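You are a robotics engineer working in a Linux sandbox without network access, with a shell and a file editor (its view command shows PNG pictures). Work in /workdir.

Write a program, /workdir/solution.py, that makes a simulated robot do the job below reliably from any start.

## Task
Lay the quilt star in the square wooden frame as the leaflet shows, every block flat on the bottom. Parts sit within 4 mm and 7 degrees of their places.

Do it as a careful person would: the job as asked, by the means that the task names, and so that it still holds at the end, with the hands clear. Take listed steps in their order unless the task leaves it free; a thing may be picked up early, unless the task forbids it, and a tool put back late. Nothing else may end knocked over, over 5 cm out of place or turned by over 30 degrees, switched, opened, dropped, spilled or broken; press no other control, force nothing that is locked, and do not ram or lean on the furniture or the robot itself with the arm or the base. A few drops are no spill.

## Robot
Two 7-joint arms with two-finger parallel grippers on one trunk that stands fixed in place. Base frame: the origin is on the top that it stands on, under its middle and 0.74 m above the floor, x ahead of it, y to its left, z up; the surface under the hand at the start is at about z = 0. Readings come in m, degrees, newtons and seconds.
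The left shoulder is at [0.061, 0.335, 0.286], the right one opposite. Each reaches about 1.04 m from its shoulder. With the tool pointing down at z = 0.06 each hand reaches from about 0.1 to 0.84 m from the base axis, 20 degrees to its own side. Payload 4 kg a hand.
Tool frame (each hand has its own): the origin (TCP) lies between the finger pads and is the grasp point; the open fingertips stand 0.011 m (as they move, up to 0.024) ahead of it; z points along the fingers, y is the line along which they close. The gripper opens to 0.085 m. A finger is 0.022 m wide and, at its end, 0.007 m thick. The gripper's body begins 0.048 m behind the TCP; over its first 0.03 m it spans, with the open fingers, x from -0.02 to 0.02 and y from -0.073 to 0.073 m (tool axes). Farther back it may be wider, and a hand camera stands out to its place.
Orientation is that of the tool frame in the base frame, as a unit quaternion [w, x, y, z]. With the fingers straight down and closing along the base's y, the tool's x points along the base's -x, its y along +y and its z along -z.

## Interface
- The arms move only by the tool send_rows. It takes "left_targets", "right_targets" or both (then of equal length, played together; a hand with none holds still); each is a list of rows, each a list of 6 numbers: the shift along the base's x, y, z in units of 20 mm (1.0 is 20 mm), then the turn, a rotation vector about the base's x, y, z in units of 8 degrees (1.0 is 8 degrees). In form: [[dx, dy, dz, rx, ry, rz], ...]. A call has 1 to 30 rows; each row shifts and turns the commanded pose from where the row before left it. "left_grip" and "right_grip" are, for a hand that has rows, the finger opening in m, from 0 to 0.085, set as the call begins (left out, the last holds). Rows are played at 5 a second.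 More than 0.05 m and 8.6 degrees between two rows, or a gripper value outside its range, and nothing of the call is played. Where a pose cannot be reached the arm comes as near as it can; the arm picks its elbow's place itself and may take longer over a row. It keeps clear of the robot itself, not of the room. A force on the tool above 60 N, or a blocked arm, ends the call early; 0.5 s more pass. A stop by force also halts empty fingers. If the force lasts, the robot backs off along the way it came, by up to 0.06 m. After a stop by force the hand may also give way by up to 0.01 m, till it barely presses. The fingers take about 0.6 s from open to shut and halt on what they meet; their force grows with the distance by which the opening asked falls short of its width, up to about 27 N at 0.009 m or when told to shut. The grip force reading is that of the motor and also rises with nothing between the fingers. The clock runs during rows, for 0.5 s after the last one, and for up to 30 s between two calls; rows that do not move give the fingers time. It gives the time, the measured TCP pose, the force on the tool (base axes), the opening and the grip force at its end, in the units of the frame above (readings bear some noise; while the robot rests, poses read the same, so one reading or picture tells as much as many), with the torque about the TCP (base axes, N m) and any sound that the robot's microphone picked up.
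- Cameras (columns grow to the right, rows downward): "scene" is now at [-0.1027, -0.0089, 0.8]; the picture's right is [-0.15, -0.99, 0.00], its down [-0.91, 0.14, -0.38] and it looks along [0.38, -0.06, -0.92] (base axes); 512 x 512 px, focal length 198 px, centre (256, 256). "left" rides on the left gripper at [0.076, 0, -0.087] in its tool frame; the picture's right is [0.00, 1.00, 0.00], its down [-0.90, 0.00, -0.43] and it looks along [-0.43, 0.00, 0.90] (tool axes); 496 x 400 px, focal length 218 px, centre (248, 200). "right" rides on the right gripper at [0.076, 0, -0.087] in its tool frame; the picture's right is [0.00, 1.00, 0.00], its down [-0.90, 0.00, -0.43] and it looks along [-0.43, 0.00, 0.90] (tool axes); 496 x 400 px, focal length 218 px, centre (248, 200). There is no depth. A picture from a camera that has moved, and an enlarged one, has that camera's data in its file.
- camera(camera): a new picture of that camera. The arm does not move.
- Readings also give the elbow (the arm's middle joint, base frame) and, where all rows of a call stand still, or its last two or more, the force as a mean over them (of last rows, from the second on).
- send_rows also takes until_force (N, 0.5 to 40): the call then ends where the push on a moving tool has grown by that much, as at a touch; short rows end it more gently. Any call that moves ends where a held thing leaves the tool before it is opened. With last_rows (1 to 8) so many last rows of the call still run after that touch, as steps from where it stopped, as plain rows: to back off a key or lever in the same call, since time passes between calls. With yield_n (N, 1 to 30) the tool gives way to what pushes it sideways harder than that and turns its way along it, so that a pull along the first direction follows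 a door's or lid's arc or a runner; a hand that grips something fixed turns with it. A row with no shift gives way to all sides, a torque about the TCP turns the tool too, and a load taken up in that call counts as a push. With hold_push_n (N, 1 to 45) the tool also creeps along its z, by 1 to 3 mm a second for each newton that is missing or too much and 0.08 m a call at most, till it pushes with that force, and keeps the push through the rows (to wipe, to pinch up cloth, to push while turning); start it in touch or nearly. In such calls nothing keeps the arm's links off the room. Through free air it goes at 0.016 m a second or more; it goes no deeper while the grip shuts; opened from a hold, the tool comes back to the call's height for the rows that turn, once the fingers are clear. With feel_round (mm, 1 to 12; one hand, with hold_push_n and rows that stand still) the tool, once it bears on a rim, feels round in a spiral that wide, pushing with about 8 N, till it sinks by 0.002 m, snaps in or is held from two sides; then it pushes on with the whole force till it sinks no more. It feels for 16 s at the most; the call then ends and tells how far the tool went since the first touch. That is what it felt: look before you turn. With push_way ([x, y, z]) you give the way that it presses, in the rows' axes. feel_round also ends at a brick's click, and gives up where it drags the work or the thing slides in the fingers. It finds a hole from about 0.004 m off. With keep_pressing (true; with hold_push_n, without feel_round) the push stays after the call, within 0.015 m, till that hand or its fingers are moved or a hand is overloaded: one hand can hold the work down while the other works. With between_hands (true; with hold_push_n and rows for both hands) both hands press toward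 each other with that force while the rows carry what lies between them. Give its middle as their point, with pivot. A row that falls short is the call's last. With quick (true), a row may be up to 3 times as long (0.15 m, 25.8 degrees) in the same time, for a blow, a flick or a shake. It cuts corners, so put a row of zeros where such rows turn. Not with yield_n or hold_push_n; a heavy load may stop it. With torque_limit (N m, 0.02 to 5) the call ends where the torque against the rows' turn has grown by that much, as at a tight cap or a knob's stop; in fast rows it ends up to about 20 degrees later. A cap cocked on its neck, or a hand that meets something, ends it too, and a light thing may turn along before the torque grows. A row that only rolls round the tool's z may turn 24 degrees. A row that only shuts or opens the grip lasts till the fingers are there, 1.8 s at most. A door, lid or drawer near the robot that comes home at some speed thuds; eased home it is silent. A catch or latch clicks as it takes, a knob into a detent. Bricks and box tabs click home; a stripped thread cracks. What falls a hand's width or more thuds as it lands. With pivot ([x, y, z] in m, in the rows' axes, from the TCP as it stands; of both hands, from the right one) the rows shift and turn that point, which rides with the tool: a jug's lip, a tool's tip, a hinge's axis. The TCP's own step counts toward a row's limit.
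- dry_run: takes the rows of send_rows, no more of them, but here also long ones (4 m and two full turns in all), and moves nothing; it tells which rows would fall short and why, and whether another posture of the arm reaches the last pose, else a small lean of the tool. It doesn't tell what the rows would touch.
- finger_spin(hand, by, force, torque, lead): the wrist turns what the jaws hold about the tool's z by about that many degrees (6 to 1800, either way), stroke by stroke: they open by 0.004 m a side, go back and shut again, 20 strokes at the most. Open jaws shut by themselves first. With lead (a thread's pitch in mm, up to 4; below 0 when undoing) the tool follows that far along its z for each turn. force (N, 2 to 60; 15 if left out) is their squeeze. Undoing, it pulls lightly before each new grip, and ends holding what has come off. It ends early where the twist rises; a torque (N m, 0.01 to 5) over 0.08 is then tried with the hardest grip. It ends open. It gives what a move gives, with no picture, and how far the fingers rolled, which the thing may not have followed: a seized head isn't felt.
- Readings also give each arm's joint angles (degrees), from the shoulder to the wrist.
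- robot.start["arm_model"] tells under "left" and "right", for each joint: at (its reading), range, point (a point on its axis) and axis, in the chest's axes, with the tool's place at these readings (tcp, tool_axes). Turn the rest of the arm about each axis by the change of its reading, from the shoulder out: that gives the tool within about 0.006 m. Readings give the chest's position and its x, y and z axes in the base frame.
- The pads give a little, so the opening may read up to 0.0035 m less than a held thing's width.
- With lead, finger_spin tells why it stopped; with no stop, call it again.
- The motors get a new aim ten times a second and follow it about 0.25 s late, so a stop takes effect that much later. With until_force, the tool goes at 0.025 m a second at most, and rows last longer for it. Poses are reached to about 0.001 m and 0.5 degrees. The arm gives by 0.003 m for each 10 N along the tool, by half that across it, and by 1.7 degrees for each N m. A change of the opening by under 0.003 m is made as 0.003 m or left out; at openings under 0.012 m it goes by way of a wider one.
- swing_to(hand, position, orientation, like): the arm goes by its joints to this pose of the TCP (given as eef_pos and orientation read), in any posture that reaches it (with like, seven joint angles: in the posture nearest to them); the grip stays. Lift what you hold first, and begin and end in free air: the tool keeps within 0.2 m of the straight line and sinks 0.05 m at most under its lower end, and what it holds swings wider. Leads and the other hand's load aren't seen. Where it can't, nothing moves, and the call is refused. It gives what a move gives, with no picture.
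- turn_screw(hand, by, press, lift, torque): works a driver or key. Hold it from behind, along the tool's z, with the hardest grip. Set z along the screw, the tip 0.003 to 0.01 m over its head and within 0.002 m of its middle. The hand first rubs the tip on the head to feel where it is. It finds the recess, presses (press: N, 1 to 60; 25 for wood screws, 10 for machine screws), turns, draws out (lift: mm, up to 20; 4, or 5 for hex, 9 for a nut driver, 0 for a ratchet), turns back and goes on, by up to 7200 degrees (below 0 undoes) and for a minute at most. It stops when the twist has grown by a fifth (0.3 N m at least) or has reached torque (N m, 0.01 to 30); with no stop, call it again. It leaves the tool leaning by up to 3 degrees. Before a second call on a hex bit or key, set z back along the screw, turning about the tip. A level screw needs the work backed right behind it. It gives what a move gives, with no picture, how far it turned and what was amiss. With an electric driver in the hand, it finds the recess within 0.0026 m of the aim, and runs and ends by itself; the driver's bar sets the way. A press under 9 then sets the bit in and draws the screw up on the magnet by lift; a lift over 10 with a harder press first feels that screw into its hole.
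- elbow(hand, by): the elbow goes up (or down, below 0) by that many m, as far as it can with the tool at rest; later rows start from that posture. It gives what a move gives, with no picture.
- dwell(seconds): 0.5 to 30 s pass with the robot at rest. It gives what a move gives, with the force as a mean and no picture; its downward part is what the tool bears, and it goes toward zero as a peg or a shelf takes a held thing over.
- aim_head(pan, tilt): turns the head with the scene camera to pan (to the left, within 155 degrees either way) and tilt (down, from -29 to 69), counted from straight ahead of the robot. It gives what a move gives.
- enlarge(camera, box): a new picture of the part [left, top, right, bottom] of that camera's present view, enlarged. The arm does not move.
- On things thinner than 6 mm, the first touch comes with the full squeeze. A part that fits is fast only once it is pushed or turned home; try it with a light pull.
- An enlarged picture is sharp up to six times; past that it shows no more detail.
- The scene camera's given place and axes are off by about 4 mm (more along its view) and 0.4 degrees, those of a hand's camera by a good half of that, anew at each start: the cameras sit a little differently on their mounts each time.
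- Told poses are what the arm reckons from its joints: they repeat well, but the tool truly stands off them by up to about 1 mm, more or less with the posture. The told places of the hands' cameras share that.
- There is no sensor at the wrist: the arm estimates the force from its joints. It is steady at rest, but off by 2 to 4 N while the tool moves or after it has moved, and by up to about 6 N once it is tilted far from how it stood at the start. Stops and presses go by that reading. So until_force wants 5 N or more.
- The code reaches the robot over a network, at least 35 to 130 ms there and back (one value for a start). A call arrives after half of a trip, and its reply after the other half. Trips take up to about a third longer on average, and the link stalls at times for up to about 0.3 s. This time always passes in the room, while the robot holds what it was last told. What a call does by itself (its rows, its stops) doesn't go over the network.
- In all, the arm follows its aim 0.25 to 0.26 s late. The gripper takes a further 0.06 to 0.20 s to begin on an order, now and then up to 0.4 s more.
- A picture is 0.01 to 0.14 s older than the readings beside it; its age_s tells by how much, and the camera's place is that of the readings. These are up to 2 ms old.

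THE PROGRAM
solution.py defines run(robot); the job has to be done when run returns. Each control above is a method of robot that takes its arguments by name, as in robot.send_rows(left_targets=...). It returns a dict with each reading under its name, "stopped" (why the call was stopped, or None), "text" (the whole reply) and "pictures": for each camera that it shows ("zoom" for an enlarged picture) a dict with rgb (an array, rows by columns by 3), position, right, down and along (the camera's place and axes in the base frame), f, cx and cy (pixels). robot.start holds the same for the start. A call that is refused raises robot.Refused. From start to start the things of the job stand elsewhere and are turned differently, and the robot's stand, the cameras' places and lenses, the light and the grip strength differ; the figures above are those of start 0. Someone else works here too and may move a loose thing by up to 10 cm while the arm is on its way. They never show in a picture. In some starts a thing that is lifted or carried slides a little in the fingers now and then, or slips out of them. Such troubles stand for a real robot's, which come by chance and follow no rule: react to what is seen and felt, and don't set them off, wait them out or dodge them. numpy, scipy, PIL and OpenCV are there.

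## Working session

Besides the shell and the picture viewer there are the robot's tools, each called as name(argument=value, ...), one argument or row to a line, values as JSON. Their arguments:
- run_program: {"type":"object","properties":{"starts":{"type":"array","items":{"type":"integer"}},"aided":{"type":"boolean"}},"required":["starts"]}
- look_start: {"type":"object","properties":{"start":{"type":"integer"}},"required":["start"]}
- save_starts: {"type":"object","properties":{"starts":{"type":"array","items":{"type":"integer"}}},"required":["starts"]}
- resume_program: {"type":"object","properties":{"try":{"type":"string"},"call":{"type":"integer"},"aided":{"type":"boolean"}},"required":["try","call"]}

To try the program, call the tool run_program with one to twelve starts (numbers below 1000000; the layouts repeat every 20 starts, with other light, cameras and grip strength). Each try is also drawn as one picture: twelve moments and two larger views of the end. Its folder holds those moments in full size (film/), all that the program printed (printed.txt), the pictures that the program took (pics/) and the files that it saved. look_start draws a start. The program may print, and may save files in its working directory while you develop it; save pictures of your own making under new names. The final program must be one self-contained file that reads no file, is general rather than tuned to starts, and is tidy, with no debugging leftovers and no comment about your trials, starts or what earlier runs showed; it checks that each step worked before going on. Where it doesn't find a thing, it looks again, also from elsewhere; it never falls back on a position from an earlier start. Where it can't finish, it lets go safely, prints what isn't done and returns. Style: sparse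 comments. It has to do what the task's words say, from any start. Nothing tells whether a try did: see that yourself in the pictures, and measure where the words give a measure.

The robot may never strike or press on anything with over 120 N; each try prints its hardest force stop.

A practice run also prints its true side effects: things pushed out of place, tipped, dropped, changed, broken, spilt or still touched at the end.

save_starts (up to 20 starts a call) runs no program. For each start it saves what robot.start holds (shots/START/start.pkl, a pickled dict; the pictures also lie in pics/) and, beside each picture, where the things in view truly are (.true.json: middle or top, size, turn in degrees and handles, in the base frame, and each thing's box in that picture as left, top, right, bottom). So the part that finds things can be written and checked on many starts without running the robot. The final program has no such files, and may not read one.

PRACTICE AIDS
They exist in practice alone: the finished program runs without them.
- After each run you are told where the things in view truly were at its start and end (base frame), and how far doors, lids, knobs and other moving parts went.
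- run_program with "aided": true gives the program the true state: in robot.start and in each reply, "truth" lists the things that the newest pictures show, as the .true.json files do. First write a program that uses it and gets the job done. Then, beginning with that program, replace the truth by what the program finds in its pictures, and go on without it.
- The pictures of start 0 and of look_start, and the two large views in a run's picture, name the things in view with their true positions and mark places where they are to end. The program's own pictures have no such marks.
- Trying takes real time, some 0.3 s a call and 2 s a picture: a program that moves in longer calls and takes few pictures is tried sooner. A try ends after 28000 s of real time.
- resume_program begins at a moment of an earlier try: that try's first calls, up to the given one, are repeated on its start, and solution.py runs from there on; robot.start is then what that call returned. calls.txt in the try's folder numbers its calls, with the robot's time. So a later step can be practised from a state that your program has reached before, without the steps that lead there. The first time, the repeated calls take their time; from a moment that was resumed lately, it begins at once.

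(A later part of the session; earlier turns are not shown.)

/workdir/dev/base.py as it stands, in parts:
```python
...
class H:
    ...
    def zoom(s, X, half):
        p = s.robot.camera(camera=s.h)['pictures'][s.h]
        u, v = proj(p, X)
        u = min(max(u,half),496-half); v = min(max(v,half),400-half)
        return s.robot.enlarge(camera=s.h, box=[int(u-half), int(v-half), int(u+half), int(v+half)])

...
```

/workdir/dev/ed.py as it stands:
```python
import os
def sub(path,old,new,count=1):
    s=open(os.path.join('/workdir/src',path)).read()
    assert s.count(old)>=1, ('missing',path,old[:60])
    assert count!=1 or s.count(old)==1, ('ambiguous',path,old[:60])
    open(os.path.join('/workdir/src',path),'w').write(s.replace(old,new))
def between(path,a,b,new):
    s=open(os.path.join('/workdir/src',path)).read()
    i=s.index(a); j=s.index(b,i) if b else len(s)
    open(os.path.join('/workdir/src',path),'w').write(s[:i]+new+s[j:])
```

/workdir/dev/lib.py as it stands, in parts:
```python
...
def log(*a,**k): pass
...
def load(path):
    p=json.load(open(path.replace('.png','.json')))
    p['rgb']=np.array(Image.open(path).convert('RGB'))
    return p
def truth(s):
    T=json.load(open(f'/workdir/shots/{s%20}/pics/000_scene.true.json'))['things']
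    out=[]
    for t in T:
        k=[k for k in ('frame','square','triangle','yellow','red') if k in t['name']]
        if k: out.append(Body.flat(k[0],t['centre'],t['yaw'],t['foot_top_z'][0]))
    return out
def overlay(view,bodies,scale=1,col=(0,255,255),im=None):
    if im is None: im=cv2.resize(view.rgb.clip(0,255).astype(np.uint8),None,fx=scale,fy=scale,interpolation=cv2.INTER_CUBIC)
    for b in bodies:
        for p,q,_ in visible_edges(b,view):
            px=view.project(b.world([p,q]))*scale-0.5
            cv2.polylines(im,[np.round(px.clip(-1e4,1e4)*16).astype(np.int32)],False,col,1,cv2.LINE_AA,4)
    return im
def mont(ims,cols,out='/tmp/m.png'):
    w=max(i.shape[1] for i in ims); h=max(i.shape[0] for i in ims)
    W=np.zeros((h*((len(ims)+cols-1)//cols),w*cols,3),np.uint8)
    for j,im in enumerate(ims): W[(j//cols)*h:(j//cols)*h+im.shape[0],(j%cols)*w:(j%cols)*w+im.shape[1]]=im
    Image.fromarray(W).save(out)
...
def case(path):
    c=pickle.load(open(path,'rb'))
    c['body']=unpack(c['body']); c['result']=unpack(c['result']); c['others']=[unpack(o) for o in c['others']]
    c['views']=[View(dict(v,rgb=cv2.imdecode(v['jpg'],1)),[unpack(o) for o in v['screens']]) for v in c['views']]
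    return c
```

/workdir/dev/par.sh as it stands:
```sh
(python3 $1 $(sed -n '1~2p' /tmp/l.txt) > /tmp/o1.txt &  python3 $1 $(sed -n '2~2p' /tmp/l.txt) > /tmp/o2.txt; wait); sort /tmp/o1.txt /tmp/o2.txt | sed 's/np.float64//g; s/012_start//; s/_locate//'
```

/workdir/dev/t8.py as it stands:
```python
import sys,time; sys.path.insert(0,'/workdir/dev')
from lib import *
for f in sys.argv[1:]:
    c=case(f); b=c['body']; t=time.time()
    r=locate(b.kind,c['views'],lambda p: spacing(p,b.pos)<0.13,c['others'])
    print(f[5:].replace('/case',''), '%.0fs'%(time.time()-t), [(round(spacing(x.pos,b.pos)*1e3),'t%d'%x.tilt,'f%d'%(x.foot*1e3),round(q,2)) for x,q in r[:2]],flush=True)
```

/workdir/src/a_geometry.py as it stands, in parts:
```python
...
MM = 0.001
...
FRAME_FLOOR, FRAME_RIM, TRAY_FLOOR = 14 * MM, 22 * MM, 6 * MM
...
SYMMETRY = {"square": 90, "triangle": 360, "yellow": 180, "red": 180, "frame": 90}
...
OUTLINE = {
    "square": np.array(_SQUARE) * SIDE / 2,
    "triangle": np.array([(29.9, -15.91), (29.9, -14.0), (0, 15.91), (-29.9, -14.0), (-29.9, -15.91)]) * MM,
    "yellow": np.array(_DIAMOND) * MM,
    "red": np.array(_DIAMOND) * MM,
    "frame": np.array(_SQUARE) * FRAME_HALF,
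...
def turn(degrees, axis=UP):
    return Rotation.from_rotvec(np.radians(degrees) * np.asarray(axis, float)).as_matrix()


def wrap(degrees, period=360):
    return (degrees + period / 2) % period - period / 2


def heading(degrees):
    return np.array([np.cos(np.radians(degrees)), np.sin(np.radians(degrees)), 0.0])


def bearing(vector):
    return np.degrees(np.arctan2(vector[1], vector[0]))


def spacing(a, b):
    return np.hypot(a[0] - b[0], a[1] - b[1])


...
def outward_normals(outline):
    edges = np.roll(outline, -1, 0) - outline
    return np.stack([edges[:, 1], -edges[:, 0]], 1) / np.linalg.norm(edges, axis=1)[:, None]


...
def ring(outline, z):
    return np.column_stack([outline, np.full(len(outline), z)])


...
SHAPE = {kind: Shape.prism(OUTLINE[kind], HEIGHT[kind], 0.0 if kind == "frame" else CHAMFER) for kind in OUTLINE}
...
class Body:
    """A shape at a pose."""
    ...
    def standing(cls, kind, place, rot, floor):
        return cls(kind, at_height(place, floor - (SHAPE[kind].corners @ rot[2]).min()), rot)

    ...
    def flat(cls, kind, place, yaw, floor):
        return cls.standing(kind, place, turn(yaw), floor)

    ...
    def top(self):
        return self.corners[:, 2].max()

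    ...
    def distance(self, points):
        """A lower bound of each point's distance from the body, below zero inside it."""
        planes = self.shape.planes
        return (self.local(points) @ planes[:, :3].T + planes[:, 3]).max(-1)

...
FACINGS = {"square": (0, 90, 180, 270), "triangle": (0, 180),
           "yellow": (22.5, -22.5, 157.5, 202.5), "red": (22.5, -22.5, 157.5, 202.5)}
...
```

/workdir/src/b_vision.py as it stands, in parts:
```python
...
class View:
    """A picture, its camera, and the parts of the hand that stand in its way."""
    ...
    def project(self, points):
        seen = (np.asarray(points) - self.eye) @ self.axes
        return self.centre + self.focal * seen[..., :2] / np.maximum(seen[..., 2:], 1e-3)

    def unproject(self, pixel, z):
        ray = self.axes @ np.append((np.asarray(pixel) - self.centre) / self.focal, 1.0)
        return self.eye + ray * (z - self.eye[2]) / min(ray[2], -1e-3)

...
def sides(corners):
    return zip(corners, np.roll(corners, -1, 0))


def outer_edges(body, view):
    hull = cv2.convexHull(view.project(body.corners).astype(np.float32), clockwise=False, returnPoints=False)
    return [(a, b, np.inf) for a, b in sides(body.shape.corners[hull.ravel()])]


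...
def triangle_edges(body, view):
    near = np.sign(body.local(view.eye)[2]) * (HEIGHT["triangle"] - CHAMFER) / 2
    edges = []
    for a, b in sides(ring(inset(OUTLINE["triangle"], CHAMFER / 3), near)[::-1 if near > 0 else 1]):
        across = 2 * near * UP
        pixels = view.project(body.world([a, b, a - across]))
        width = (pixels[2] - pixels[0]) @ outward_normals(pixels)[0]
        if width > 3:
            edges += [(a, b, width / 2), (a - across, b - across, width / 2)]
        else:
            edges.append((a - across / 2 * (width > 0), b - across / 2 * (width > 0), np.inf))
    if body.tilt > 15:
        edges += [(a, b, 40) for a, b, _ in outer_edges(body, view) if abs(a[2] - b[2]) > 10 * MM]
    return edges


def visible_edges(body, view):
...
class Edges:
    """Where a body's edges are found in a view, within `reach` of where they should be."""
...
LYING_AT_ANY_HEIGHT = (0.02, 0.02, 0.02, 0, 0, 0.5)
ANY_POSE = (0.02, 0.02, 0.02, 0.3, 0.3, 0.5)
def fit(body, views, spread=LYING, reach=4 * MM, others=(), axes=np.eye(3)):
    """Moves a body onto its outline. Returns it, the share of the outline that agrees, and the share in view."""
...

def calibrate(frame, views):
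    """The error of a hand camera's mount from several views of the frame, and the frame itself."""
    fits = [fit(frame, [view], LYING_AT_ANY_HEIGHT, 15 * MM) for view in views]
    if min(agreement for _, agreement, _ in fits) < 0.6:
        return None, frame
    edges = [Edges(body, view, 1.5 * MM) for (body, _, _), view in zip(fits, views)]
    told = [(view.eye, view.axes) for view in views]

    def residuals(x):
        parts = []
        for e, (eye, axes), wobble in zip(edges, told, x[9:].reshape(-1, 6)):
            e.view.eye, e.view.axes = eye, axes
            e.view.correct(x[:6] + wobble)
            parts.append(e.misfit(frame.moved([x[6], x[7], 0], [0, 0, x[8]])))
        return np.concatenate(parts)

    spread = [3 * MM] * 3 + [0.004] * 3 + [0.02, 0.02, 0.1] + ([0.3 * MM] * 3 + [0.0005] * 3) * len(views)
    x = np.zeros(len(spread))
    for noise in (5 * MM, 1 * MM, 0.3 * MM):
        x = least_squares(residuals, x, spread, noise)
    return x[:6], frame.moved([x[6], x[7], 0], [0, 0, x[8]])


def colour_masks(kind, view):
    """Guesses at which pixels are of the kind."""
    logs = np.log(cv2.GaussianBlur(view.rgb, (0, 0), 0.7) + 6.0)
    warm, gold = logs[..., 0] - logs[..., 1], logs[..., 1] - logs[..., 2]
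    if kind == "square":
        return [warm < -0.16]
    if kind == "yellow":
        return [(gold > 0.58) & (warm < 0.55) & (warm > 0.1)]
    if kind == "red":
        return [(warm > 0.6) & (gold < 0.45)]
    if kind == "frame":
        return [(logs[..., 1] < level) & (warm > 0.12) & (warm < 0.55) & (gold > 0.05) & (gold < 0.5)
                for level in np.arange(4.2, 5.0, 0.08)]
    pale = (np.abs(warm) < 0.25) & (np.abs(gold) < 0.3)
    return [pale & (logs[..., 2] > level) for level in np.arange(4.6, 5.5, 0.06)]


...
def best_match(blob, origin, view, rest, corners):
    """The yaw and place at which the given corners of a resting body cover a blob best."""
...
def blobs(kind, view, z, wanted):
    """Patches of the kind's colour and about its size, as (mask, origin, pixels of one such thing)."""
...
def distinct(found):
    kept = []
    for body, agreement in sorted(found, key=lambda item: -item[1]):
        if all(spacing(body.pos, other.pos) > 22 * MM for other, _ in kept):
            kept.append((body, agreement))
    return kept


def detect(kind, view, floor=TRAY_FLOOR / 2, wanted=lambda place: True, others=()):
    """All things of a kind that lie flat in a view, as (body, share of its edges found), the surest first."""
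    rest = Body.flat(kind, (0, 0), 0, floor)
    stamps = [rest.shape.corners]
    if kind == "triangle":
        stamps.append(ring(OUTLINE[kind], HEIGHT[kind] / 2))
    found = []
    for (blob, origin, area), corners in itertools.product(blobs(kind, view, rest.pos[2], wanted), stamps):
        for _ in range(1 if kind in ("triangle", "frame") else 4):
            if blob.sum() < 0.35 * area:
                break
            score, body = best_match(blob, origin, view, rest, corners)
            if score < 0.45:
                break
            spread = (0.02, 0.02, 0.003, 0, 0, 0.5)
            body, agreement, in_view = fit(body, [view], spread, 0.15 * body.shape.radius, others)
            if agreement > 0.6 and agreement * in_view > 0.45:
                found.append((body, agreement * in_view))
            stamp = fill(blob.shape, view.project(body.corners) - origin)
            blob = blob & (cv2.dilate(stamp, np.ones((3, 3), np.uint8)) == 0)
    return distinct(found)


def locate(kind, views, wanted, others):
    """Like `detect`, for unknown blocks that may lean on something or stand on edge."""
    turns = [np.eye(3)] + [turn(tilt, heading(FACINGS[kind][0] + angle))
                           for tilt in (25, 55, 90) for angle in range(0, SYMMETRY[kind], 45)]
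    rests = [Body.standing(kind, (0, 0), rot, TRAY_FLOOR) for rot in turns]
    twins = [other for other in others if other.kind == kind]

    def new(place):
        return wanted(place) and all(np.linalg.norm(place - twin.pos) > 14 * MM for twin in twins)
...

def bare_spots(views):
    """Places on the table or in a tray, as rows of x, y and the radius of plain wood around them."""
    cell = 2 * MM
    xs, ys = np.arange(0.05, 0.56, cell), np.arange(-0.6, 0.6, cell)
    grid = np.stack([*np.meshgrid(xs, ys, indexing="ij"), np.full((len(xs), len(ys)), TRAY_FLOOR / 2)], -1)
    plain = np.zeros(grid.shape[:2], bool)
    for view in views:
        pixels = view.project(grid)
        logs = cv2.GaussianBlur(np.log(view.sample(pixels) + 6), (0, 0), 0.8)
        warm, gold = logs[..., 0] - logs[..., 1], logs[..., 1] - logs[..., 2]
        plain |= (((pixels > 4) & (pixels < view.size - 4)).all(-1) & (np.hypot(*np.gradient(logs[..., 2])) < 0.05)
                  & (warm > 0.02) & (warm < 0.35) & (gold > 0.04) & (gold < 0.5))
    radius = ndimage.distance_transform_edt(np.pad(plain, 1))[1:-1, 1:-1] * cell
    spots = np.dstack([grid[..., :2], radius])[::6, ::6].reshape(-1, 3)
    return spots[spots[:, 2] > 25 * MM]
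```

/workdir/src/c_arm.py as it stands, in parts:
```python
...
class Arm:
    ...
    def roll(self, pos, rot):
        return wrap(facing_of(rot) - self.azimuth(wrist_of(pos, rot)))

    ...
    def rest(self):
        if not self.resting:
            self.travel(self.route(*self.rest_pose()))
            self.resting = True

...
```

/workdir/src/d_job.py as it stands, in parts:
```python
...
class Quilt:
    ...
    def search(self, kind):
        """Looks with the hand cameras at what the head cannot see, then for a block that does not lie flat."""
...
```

```bash
cd /workdir && grep -h -B2 "FAIL.*fell short" runs/014_start1[46]/log.txt | cut -c1-175; grep -h -B4 "FAIL.*grip missed" runs/014_start1[56]/log.txt | grep "FAIL\|gap" | awk 'NR%5==2||NR%5==0' | cut -c1-150; ls runs/014_start16/*locate*; python3 - <<'E'
import sys; sys.path.insert(0,'/workdir/dev')
from lib import *
fs=sorted(glob.glob('runs/014_start12/pics/*zoom.png'))
ims=[np.array(Image.open(fs[1]).convert('RGB'))]
v=View(load(fs[1]))
T=[b for b in truth(12) if b.kind=='frame'][0]
print(fit(T,[v],LYING_AT_ANY_HEIGHT,15*MM)[1:])
for blob,origin,area in blobs('frame',v,0.011,lambda p:True):
    s,b=best_match(blob,origin,v,Body.flat('frame',(0,0),0,0),SHAPE['frame'].corners)
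    print(round(blob.sum()/area,2),round(s,2),(b.pos*1e3).round(),b.yaw,fit(b,[v],(0.02, 0.02, 0.003, 0, 0, 0.5),0.021)[1:])
ims.append(overlay(v,[fit(T,[v],LYING_AT_ANY_HEIGHT,15*MM)[0]]))
ms=colour_masks('frame',v); ims.append(np.dstack([np.sum(ms,0)*20]*3).astype(np.uint8))
mont(ims,3)
E
```

```text
  down [1.1 0.4 8.7] 0.2 True
  go r 773.3 aim [409.4 70.6 71.2] err [-1.4 0.1 -8.9] [0.1 0.1 0.0] F (0.2,-0.6,-1) gap 0.0451 j7 29.7 el [31.9 -15.7 56.9]  
FAIL right [409.4 70.6 71.2] 97 the arm fell short
--
  down [0.7 1.2 7.8] -0.05 True
  go r 883.5 aim [408.5 72.4 71.2] err [-0.5 -2.9 -7.8] [-0.5 -0.0 -0.1] F (1.3,-0.1,-0.4) gap 0.0451 j7 -114.1 el [20.5 -6.0 57.5]  
FAIL right [408.5 72.4 71.2] -83 the arm fell short
--
  go r 2497 aim [340.0 -360.0 190.0] err [-5.5 -3.8 3.4] [0.2 -0.2 1.3] F (0,0.4,-0.2) gap 0.0848 j7 87.3 el [8.1 -51.6 66.3]  
  go r 2504 aim [250.0 -100.0 190.0] err [-6.4 -3.8 3.2] [0.1 -0.3 1.3] F (-1.5,-0.1,-1.7) gap 0.0848 j7 62.1 el [15.8 -39.6 69.0]  
FAIL right [250.0 -100.0 190.0] 110 the arm fell short
--
  go r 3462 aim [490.0 -430.0 170.0] err [-5.1 -2.7 3.5] [0.2 -0.1 0.3] F (0.3,0.2,0.2) gap 0.0848 j7 -13.1 el [22.3 -44.2 65.7]  
  go l 3465 aim [350.0 400.0 190.0] err [-6.3 4.7 -1.7] [0.2 -0.4 0.3] F (-1,1.4,-2.5) gap 0.0853 j7 -68.5 el [15.4 15.4 65.7]  
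FAIL left [350.0 400.0 190.0] 100 the arm fell short
--
  go r 3586 aim [350.0 -400.0 190.0] err [-5.7 -1.7 5.2] [-0.2 -0.1 0.6] F (1.3,0.6,-0.1) gap 0.0848 j7 -114.5 el [12.2 -34.2 70.2]  
  go r 3597 aim [340.0 -360.0 190.0] err [-5.9 -2.5 5.2] [0.1 -0.1 0.8] F (-0.8,-1.6,-0.5) gap 0.0848 j7 84.5 el [8.0 -52.3 65.9]  
FAIL right [340.0 -360.0 190.0] 90 the arm fell short
--
  go r 4633 aim [340.0 -360.0 190.0] err [-5.9 -1.7 3.9] [0.0 -0.2 0.6] F (0.9,-2.6,0.3) gap 0.0848 j7 88 el [8.1 -50.7 66.7]  
  go r 4639 aim [250.0 -100.0 190.0] err [-6.5 -1.7 4.5] [-0.2 -0.1 1.0] F (1.4,-1.5,0.9) gap 0.0848 j7 62 el [15.7 -39.2 69.1]  
FAIL right [250.0 -100.0 190.0] 110 the arm fell short
  go r 565.6 aim [448.6 -54.3 75.6] err [-0.5 0.9 0.3] [0.6 -0.1 0.1] F (-1.1,-0.2,1.1) gap 0 j7 29.1 el [30.6 -22.5 61.1]  
FAIL right [448.2 -53.5 75.5] 78 the grip missed
  go l 548.3 aim [456.8 40.6 77.0] err [-0.4 -1.1 0.8] [0.1 0.1 -0.1] F (-1,-0.5,-1.2) gap 0 j7 32.7 el [32.4 22.0 59.4]  
FAIL left [456.1 39.8 77.3] -75 the grip missed
  go r 895.8 aim [470.4 41.0 75.4] err [-1.8 -1.4 -0.1] [0.0 0.2 0.4] F (-2.8,-0.8,0.4) gap 0 j7 50.9 el [32.8 -16.8 56.7]  
FAIL right [469.0 40.2 75.3] 103 the grip missed
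  go r 958.7 aim [461.7 72.5 65.3] err [-0.8 -1.2 0.2] [-0.0 0.0 -0.1] F (-0.7,0.1,0.6) gap 0 j7 45.8 el [32.3 -14.6 55.7]  
FAIL right [460.9 71.1 65.6] 102 the grip missed
  go r 1021 aim [470.9 38.1 75.2] err [-1.4 -1.7 0.8] [-0.1 -0.4 0.6] F (-1.6,-0.4,1.8) gap 0 j7 -100.1 el [24.4 -7.6 56.6]  
FAIL right [470.3 37.0 75.6] -75 the grip missed
runs/014_start16/case_002_locate_triangle_50.pkl
runs/014_start16/case_004_locate_triangle_76.pkl
runs/014_start16/case_006_locate_triangle_84.pkl
runs/014_start16/case_008_locate_triangle_60.pkl
runs/014_start16/case_010_locate_triangle_79.pkl
runs/014_start16/case_012_locate_triangle_41.pkl
runs/014_start16/case_014_locate_triangle_97.pkl
runs/014_start16/case_016_locate_triangle_69.pkl
runs/014_start16/case_018_locate_triangle_58.pkl
runs/014_start16/case_020_locate_triangle_63.pkl
runs/014_start16/case_022_locate_triangle_82.pkl
runs/014_start16/case_024_locate_triangle_87.pkl
runs/014_start16/case_026_locate_triangle_42.pkl
runs/014_start16/case_027_locate_triangle_36.pkl
runs/014_start16/case_028_locate_triangle_53.pkl
runs/014_start16/case_029_locate_triangle_78.pkl
runs/014_start16/case_030_locate_triangle_51.pkl
runs/014_start16/case_031_locate_triangle_94.pkl
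runs/014_start16/case_032_locate_triangle_18.pkl
(np.float64(0.5185185185185185), np.float64(1.0))
0.71 0.63 [442. -27.  11.] 82.5 (np.float64(0.562962962962963), np.float64(1.0))
1.06 0.97 [431. -33.  11.] 0.0 (np.float64(0.562962962962963), np.float64(1.0))
```

View /tmp/m.png

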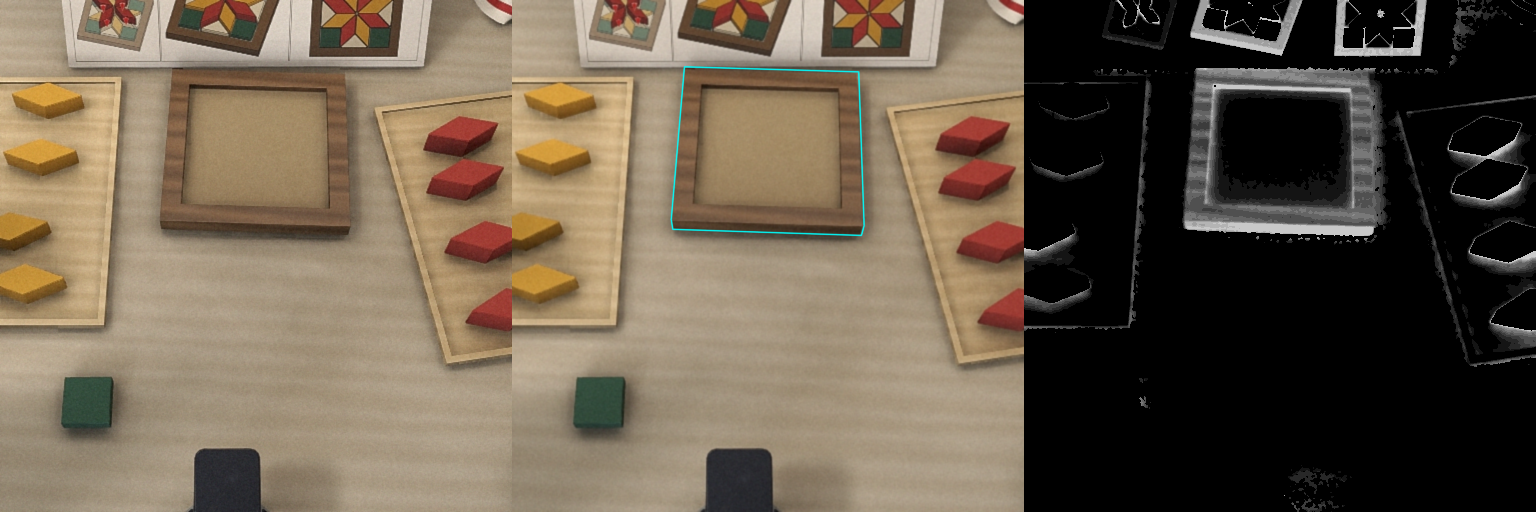

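```bash
cd /workdir && grep "go r.*aim \[490.0 -430.0" runs/014_start16/log.txt | awk '{print $3,$9,$10,$11}' | head -24 | tr '\n' ';'; cat > dev/locs3.py <<'E'
import sys; sys.path.insert(0,'/workdir/dev')
from lib import *
ims=[]
for f in sys.argv[1:]:
    c=case(f); r=c['result']
    for v in c['views']:
        im=overlay(v,[r]); p=v.project(r.pos).astype(int).clip(0,v.size)
        im=np.ascontiguousarray(cv2.copyMakeBorder(im,100,100,100,100,cv2.BORDER_CONSTANT)[p[1]+10:p[1]+190,p[0]+10:p[0]+190])
        cv2.putText(im,f.split('/')[-2][9:]+f.split('/')[-1][4:8]+' %s t%d'%(f[-6:-4],r.tilt),(2,12),0,0.42,(255,255,0),1); ims.append(im)
mont(ims,6)
E
python3 dev/locs3.py runs/014_start16/case_0{04,08,10,12,16,18,20,22,26,27,28,30}*
```

```text
145.2 [0.6 0.9 -0.2];400.1 [-1.6 -1.5 -0.5];661.8 [-0.7 -0.4 1.3];705.8 [-1.5 -0.9 2.0];876.9 [-1.4 -2.1 0.6];939.8 [-2.1 -1.2 0.0];1002 [-1.5 -2.2 -0.4];1062 [-1.3 -1.2 1.1];1272 [-0.2 -1.9 -0.8];1310 [-0.5 -1.2 -1.1];1529 [-0.9 -1.1 0.1];1723 [-1.8 -1.1 0.7];1820 [-2.0 -1.6 0.2];1916 [-2.5 -1.2 1.5];2014 [-2.9 -3.5 1.4];2117 [-3.5 -3.6 1.1];2215 [-4.1 -3.7 1.4];2317 [-4.1 -3.8 1.8];2419 [-5.5 -4.2 1.9];2508 [0.8 -1.2 -0.5];2545 [0.2 0.6 -0.1];2641 [0.0 0.0 1.2];2739 [-0.5 0.2 0.9];2834 [-0.9 -1.0 1.9];
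```

View /tmp/m.png

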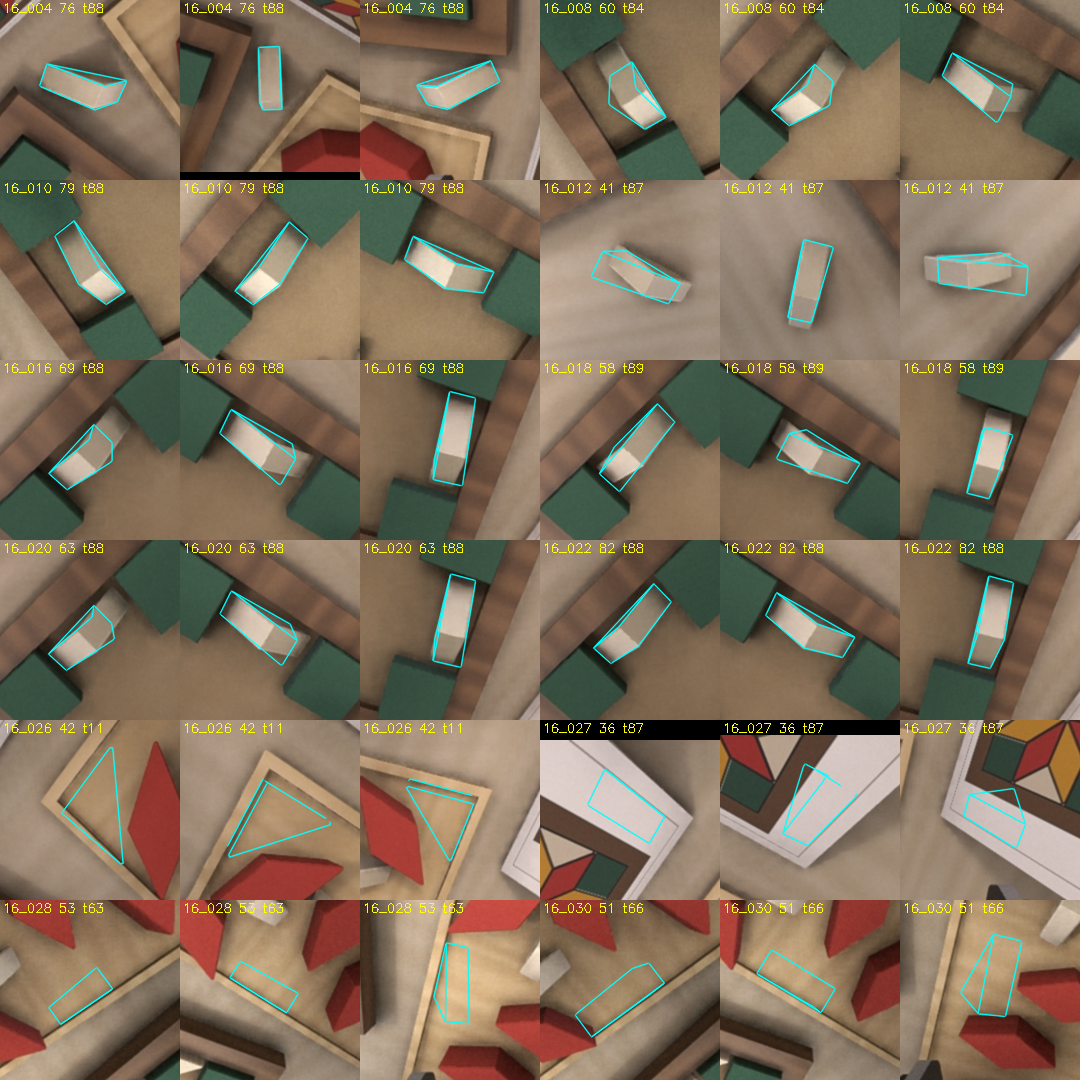

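```bash
cd /workdir && cat > /tmp/e5.py <<'E'
import sys; sys.path.insert(0,'/workdir/dev')
from ed import *
G,V,A,J='a_geometry.py','b_vision.py','c_arm.py','d_job.py'
sub(V,'''        edges += [(a, b, 40) for a, b, _ in outer_edges(body, view) if abs(a[2] - b[2]) > 10 * MM]
''','''        edges += [(a, b, 40) for a, b, _ in outer_edges(body, view) if abs(a[2] - b[2]) > 10 * MM]
        ridge = ring(OUTLINE["triangle"], near)[np.argmax(OUTLINE["triangle"] @ body.rot[2, :2])]
        edges.append((ridge, ridge * (1, 1, -1), 40))
''')
between(V,'def locate(','def bare_spots(','''def refit_on_edge(body, views, others):
    """The best fit of a block that stands about where `body` does, on any of its sides."""
    kind, plane = body.kind, bearing(body.rot[:, 2]) + 90
    long_sides = np.linalg.norm(np.roll(OUTLINE[kind], -1, 0) - OUTLINE[kind], axis=1) > 10 * MM
    results = []
    for normal, floor, slide in itertools.product(outward_normals(OUTLINE[kind])[long_sides],
                                                  (TRAY_FLOOR / 2, FRAME_FLOOR), np.arange(-2, 3) * 7 * MM):
        rot = turn(plane) @ turn(90, (1, 0, 0)) @ turn(-90 - bearing(normal))
        start = Body.standing(kind, body.pos + slide * heading(plane), rot, floor)
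        results.append(fit(start, views, (0.02, 0.02, 0.003, 0, 0, 0.5), 6 * MM, others))
    return fit(max(results, key=lambda result: result[1] * result[2])[0], views, ANY_POSE, 2 * MM, others)


def locate(kind, views, wanted, others):
    """Like `detect`, for unknown blocks that may lean on something or stand on edge."""
    turns = [np.eye(3)] + [turn(tilt, heading(FACINGS[kind][0] + angle))
                           for tilt in (25, 55, 90) for angle in range(0, SYMMETRY[kind], 45)]
    rests = [Body.standing(kind, (0, 0), rot, TRAY_FLOOR) for rot in turns]
    twins = [other for other in others if other.kind == kind]
    results = []

    def new(body):
        return wanted(body.pos) and all(np.linalg.norm(body.pos - twin.pos) > 14 * MM for twin in twins)

    def keep(body, agreement, in_view):
        borne = body.foot < FRAME_FLOOR + 5 * MM or any(other.distance(body.pos) < body.shape.radius for other in others)
        if new(body) and borne and body.foot > -6 * MM:
            flip = turn(180 * (body.rot[2, 2] < 0), (0, 1, 0))
            results.append((Body(kind, body.pos, body.rot @ flip), agreement * in_view))

    for view in views:
        guesses = [best_match(blob, origin, view, rest, rest.shape.corners)
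                   for blob, origin, _ in blobs(kind, view, rests[0].pos[2], wanted) for rest in rests]
        guesses.sort(key=lambda guess: -guess[0])
        guesses = [body for score, body in guesses if score > 0.4 and new(body)][:5]
        for guess in guesses + [body for body, _ in detect(kind, view, wanted=wanted, others=others) if new(body)]:
            guess = fit(guess, [view], (0.02, 0.02, 0.001, 0.2, 0.2, 0.5), 5 * MM, others)[0]
            for lift in (-4, 4, 12, 20, 28, 36):
                place = view.unproject(view.project(guess.pos), guess.pos[2] + lift * MM)
                keep(*fit(Body(kind, place, guess.rot), views, ANY_POSE, 5 * MM, others))
        if any(sureness > 0.9 for _, sureness in results):
            return distinct(results)
    for body, _ in distinct(results)[:3]:
        if body.tilt > 45:
            keep(*refit_on_edge(body, views, others))
    return distinct(results)


''')
E
python3 /tmp/e5.py; sed -i "s/^    print(f\[5:\]/    c['result']=(r[0][0].kind,r[0][0].pos,r[0][0].rot,None) if r else None\n    if r: pickle.dump(dict(pickle.load(open(f,'rb')),result=c['result']),open('\/tmp\/x\/'+f.split('\/')[1]+'_'+f.split('\/')[2][:-6]+'%02d.pkl'%min(99,r[0][1]*100),'wb'))\n    print(f[5:]/" dev/t8.py; mkdir -p /tmp/x; ls runs/014_start16/case_0{02,04,08,10,12,16,18,20,22,26,27,28,30}* runs/012_start0/case_009* runs/012_start6/case_010* runs/012_start8/case_0{14,18,24}* > /tmp/l.txt; bash dev/par.sh dev/t8.py | cut -c1-120
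```

```text
0_009_triangle_79.pkl 27s [(37, 't89', 'f6', (0.77)), (93, 't50', 'f30', (0.45))]
6_010_triangle_64.pkl 40s [(91, 't84', 'f4', (0.67)), (89, 't89', 'f5', (0.37))]
8_014_triangle_74.pkl 16s [(22, 't84', 'f1', (0.68)), (8, 't81', 'f38', (0.44))]
8_018_triangle_73.pkl 14s [(42, 't87', 'f0', (0.78)), (95, 't84', 'f10', (0.27))]
8_024_triangle_65.pkl 7s [(64, 't87', 'f0', (0.46))]
014_start16_002_triangle_50.pkl 24s [(65, 't88', 'f0', (0.84)), (114, 't13', 'f7', (0.5))]
014_start16_004_triangle_76.pkl 30s [(96, 't88', 'f0', (0.72)), (68, 't88', 'f16', (0.41))]
014_start16_008_triangle_60.pkl 24s [(14, 't88', 'f14', (0.83)), (116, 't87', 'f10', (0.41))]
014_start16_010_triangle_79.pkl 29s [(1, 't88', 'f14', (0.8)), (81, 't85', 'f19', (0.3))]
014_start16_012_triangle_41.pkl 23s [(11, 't89', 'f0', (0.72)), (70, 't42', 'f31', (0.36))]
014_start16_016_triangle_69.pkl 30s [(2, 't88', 'f14', (0.86)), (120, 't59', 'f12', (0.49))]
014_start16_018_triangle_58.pkl 27s [(1, 't88', 'f15', (0.79)), (84, 't86', 'f-5', (0.21))]
014_start16_020_triangle_63.pkl 23s [(5, 't88', 'f15', (0.86)), (109, 't4', 'f-4', (0.6))]
014_start16_022_triangle_82.pkl 24s [(3, 't88', 'f14', (0.83)), (118, 't87', 'f4', (0.45))]
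014_start16_026_triangle_42.pkl 38s [(60, 't11', 'f7', (0.42)), (46, 't35', 'f5', (0.38))]
014_start16_027_triangle_36.pkl 33s [(77, 't86', 'f6', (0.41)), (90, 't87', 'f13', (0.38))]
014_start16_028_triangle_53.pkl 61s [(81, 't63', 'f0', (0.48)), (60, 't63', 'f32', (0.46))]
014_start16_030_triangle_51.pkl 59s [(40, 't65', 'f32', (0.47)), (104, 't89', 'f10', (0.34))]
```

```bash
cd /workdir && grep -c refit_on_edge src/b_vision.py && python3 dev/locs3.py /tmp/x/014_start16_case_0{02,08,12,16,18,20}* /tmp/x/012_start6* /tmp/x/012_start8_case_014*
```

```text
2
```

View /tmp/m.png

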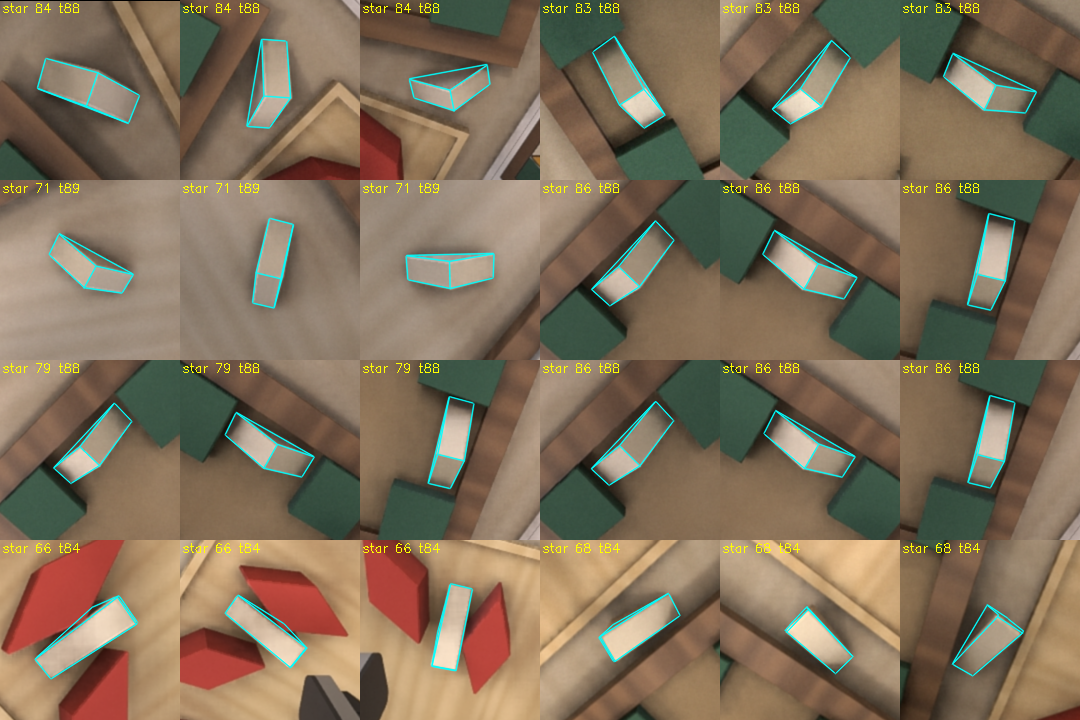

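```bash
cd /workdir && cat > /tmp/e6.py <<'E'
import sys; sys.path.insert(0,'/workdir/dev')
from ed import *
G,V,A,J='a_geometry.py','b_vision.py','c_arm.py','d_job.py'

# the frame is also judged by its rim
sub(V,'''def calibrate(frame, views):
    """The error of a hand camera's mount from several views of the frame, and the frame itself."""
    fits = [fit(frame, [view], LYING_AT_ANY_HEIGHT, 15 * MM) for view in views]
    if min(agreement for _, agreement, _ in fits) < 0.6:
        return None, frame
    edges = [Edges(body, view, 1.5 * MM) for (body, _, _), view in zip(fits, views)]
''','''def fit_rim(frame, view, spread, reach, others=()):
    """Like `fit`, for the inner and outer edges of the frame's top."""
    rim, agreement, in_view = fit(Body("rim", frame.pos, frame.rot, frame.shape), [view], spread, reach, others)
    return Body("frame", rim.pos, rim.rot), agreement, in_view


def calibrate(views):
    """The error of a hand camera's mount from several views of the frame, and the frame itself."""
    finds = [detect("frame", view, 0.0) for view in views]
    seen = [found[0][0] for found in finds if found]
    if len(seen) < len(views) or max(spacing(body.pos, seen[0].pos) for body in seen) > 20 * MM:
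        return None, None
    frame = Body.flat("frame", np.mean([body.pos for body in seen], axis=0), seen[0].yaw, 0.0)
    edges = [Edges(fit(body, [view], LYING_AT_ANY_HEIGHT, 3 * MM)[0], view, 1.5 * MM) for body, view in zip(seen, views)]
    for e, body in zip(edges, seen):
        e.points = e.points @ turn(90 * round(wrap(body.yaw - frame.yaw) / 90)).T
''')
sub(V,'''            if agreement > 0.6 and agreement * in_view > 0.45:
''','''            if kind == "frame":
                body, agreement, in_view = max((body, agreement, in_view), fit_rim(body, view, spread, 4 * MM, others),
                                               key=lambda result: result[1])
            if agreement > 0.6 and agreement * in_view > 0.45:
''')
E
python3 /tmp/e6.py; cat > dev/t10.py <<'E'
import sys,time; sys.path.insert(0,'/workdir/dev')
from lib import *
import re
for d in sys.argv[1:]:
    s=int(d.split('start')[1]); T=[b for b in truth(s) if b.kind=='frame'][0]
    fs=sorted(glob.glob(d+'/pics/*zoom.png'))
    vs=[View(load(f)) for f in fs[:30]]
    head=[v for v in vs if v.eye[2]>0.6][:3]
    r=distinct([i for v in head for i in detect('frame',v,0.0)])
    hand=[v for v in vs if v.eye[2]<0.6][:3]
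    t=time.time()
    q=[[round(x[1],2) for x in detect('frame',v,0.0)] for v in hand]
    e,f=calibrate(hand)
    old=re.search(r'calibrated \w+ (\[.*?\])',open(d+'/log.txt').read())[1]
    print(d[5:],[((b.pos-T.pos)[:2]*1e3).round().tolist()+[round(float(a),2)] for b,a in r], np.ravel(sum(q,[])), None if e is None else ((e*1e3).round(1).tolist(),((f.pos-T.pos)[:2]*1e3).round(1).tolist(),round(float(wrap(f.yaw-T.yaw,90)),1)), old,flush=True)
E
ls -d runs/014_* runs/012_* runs/011_start[2345] > /tmp/l.txt; bash dev/par.sh dev/t10.py
```

```text
011_start2 [[1.0, 4.0, 0.94]] [0.95 0.93 0.86] ([1.3, -0.5, -3.7, -1.2, 1.2, 0.5], [0.7, 0.5], 0.1) [1.4 -0.6 -3.7 -1.5 1.1 0.4]
011_start3 [[-1.0, -4.0, 0.95]] [0.94 0.91 0.91] ([1.0, -2.7, 1.3, 0.6, 0.4, 0.1], [-1.6, -0.5], -0.5) [1.0 -2.7 1.3 0.6 0.4 0.1]
011_start4 [[5.0, 1.0, 0.88]] [0.9  0.89 0.92] ([0.4, 0.6, 2.9, -4.5, -2.5, -1.2], [-1.0, 0.3], 0.0) [0.4 0.6 2.9 -4.4 -2.5 -1.3]
011_start5 [[8.0, 1.0, 0.92]] [0.96 0.94 0.9 ] ([0.1, 0.6, 0.7, 3.3, 0.5, 0.2], [0.4, -0.5], -0.5) [0.2 0.6 0.7 3.2 0.4 0.1]
0 [[5.0, -4.0, 0.97]] [0.98 0.97 0.96] ([1.3, -1.1, -1.5, -0.2, 0.2, -0.0], [0.8, -1.3], -0.2) [1.2 -1.1 -1.5 -0.1 0.2 -0.0]
10 [[-1.0, -2.0, 0.86]] [0.89 0.92 0.89] ([1.1, 0.1, 1.3, -2.6, 0.5, 0.1], [0.2, 0.1], 0.5) [1.2 0.1 1.3 -2.5 0.4 0.0]
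6 [[4.0, 3.0, 0.91]] [0.96 0.9  0.86] ([1.8, 1.8, 2.6, 0.4, -0.3, -0.3], [-2.1, -0.2], -0.0) [1.8 1.8 2.6 0.4 -0.3 -0.3]
7 [[-1.0, 7.0, 0.95]] [0.93 0.87 0.91] ([1.5, 0.9, 1.7, -0.8, 0.8, 0.2], [1.5, 0.6], -0.2) [1.4 0.9 1.7 -1.0 0.9 0.3]
8 [[-6.0, -2.0, 0.87]] [0.86 0.91 0.94] ([-1.5, 0.1, 1.8, -1.5, -1.9, -0.7], [0.3, 0.6], 0.0) [-1.5 0.1 1.8 -1.4 -1.9 -0.7]
9 [[3.0, -5.0, 0.82]] [0.8  0.91 0.91] ([-0.5, -0.5, 3.4, 4.8, 1.2, 0.6], [0.7, 0.2], -0.5) [-0.4 -0.4 3.4 5.1 1.2 0.6]
014_start11 [[-3.0, 6.0, 0.87]] [0.93 0.88 0.86 0.47] ([0.7, 1.6, 3.7, -4.4, 0.3, 0.1], [0.2, 0.4], 0.3) [0.7 1.6 3.7 -4.4 0.4 0.1]
014_start12 [[-0.0, 2.0, 0.75]] [0.92 0.89 0.94] ([1.6, -1.8, -0.5, -4.0, 0.9, 0.2], [-0.5, 0.1], -0.2) [1.6 -1.7 -0.5 -3.9 0.9 0.2]
014_start13 [[7.0, -6.0, 0.91], [-23.0, -286.0, 0.49]] [0.86 0.9  0.9 ] ([1.6, 0.5, -2.4, 2.2, 1.3, 0.4], [-0.4, -1.3], 0.2) [1.6 0.5 -2.4 2.3 1.2 0.4]
014_start14 [[-3.0, 14.0, 0.86]] [0.96 0.88 0.85] ([-1.3, -2.2, -2.1, -0.6, -1.4, -0.6], [0.3, 0.1], -0.2) [-1.6 -1.9 -2.3 -0.1 -0.3 -0.0]
014_start15 [[-5.0, -2.0, 0.89]] [0.88 0.89 0.92] ([3.0, -2.7, -0.5, 1.0, 1.1, 0.3], [0.3, 0.2], 0.2) [3.0 -2.7 -0.5 1.0 1.2 0.3]
014_start16 [[2.0, -1.0, 0.86]] [0.93 0.87 0.89] ([-0.5, -2.2, -1.6, -3.4, -2.5, -1.2], [-0.4, 0.2], -0.2) [-0.4 -2.3 -1.5 -3.7 -2.9 -1.4]
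```

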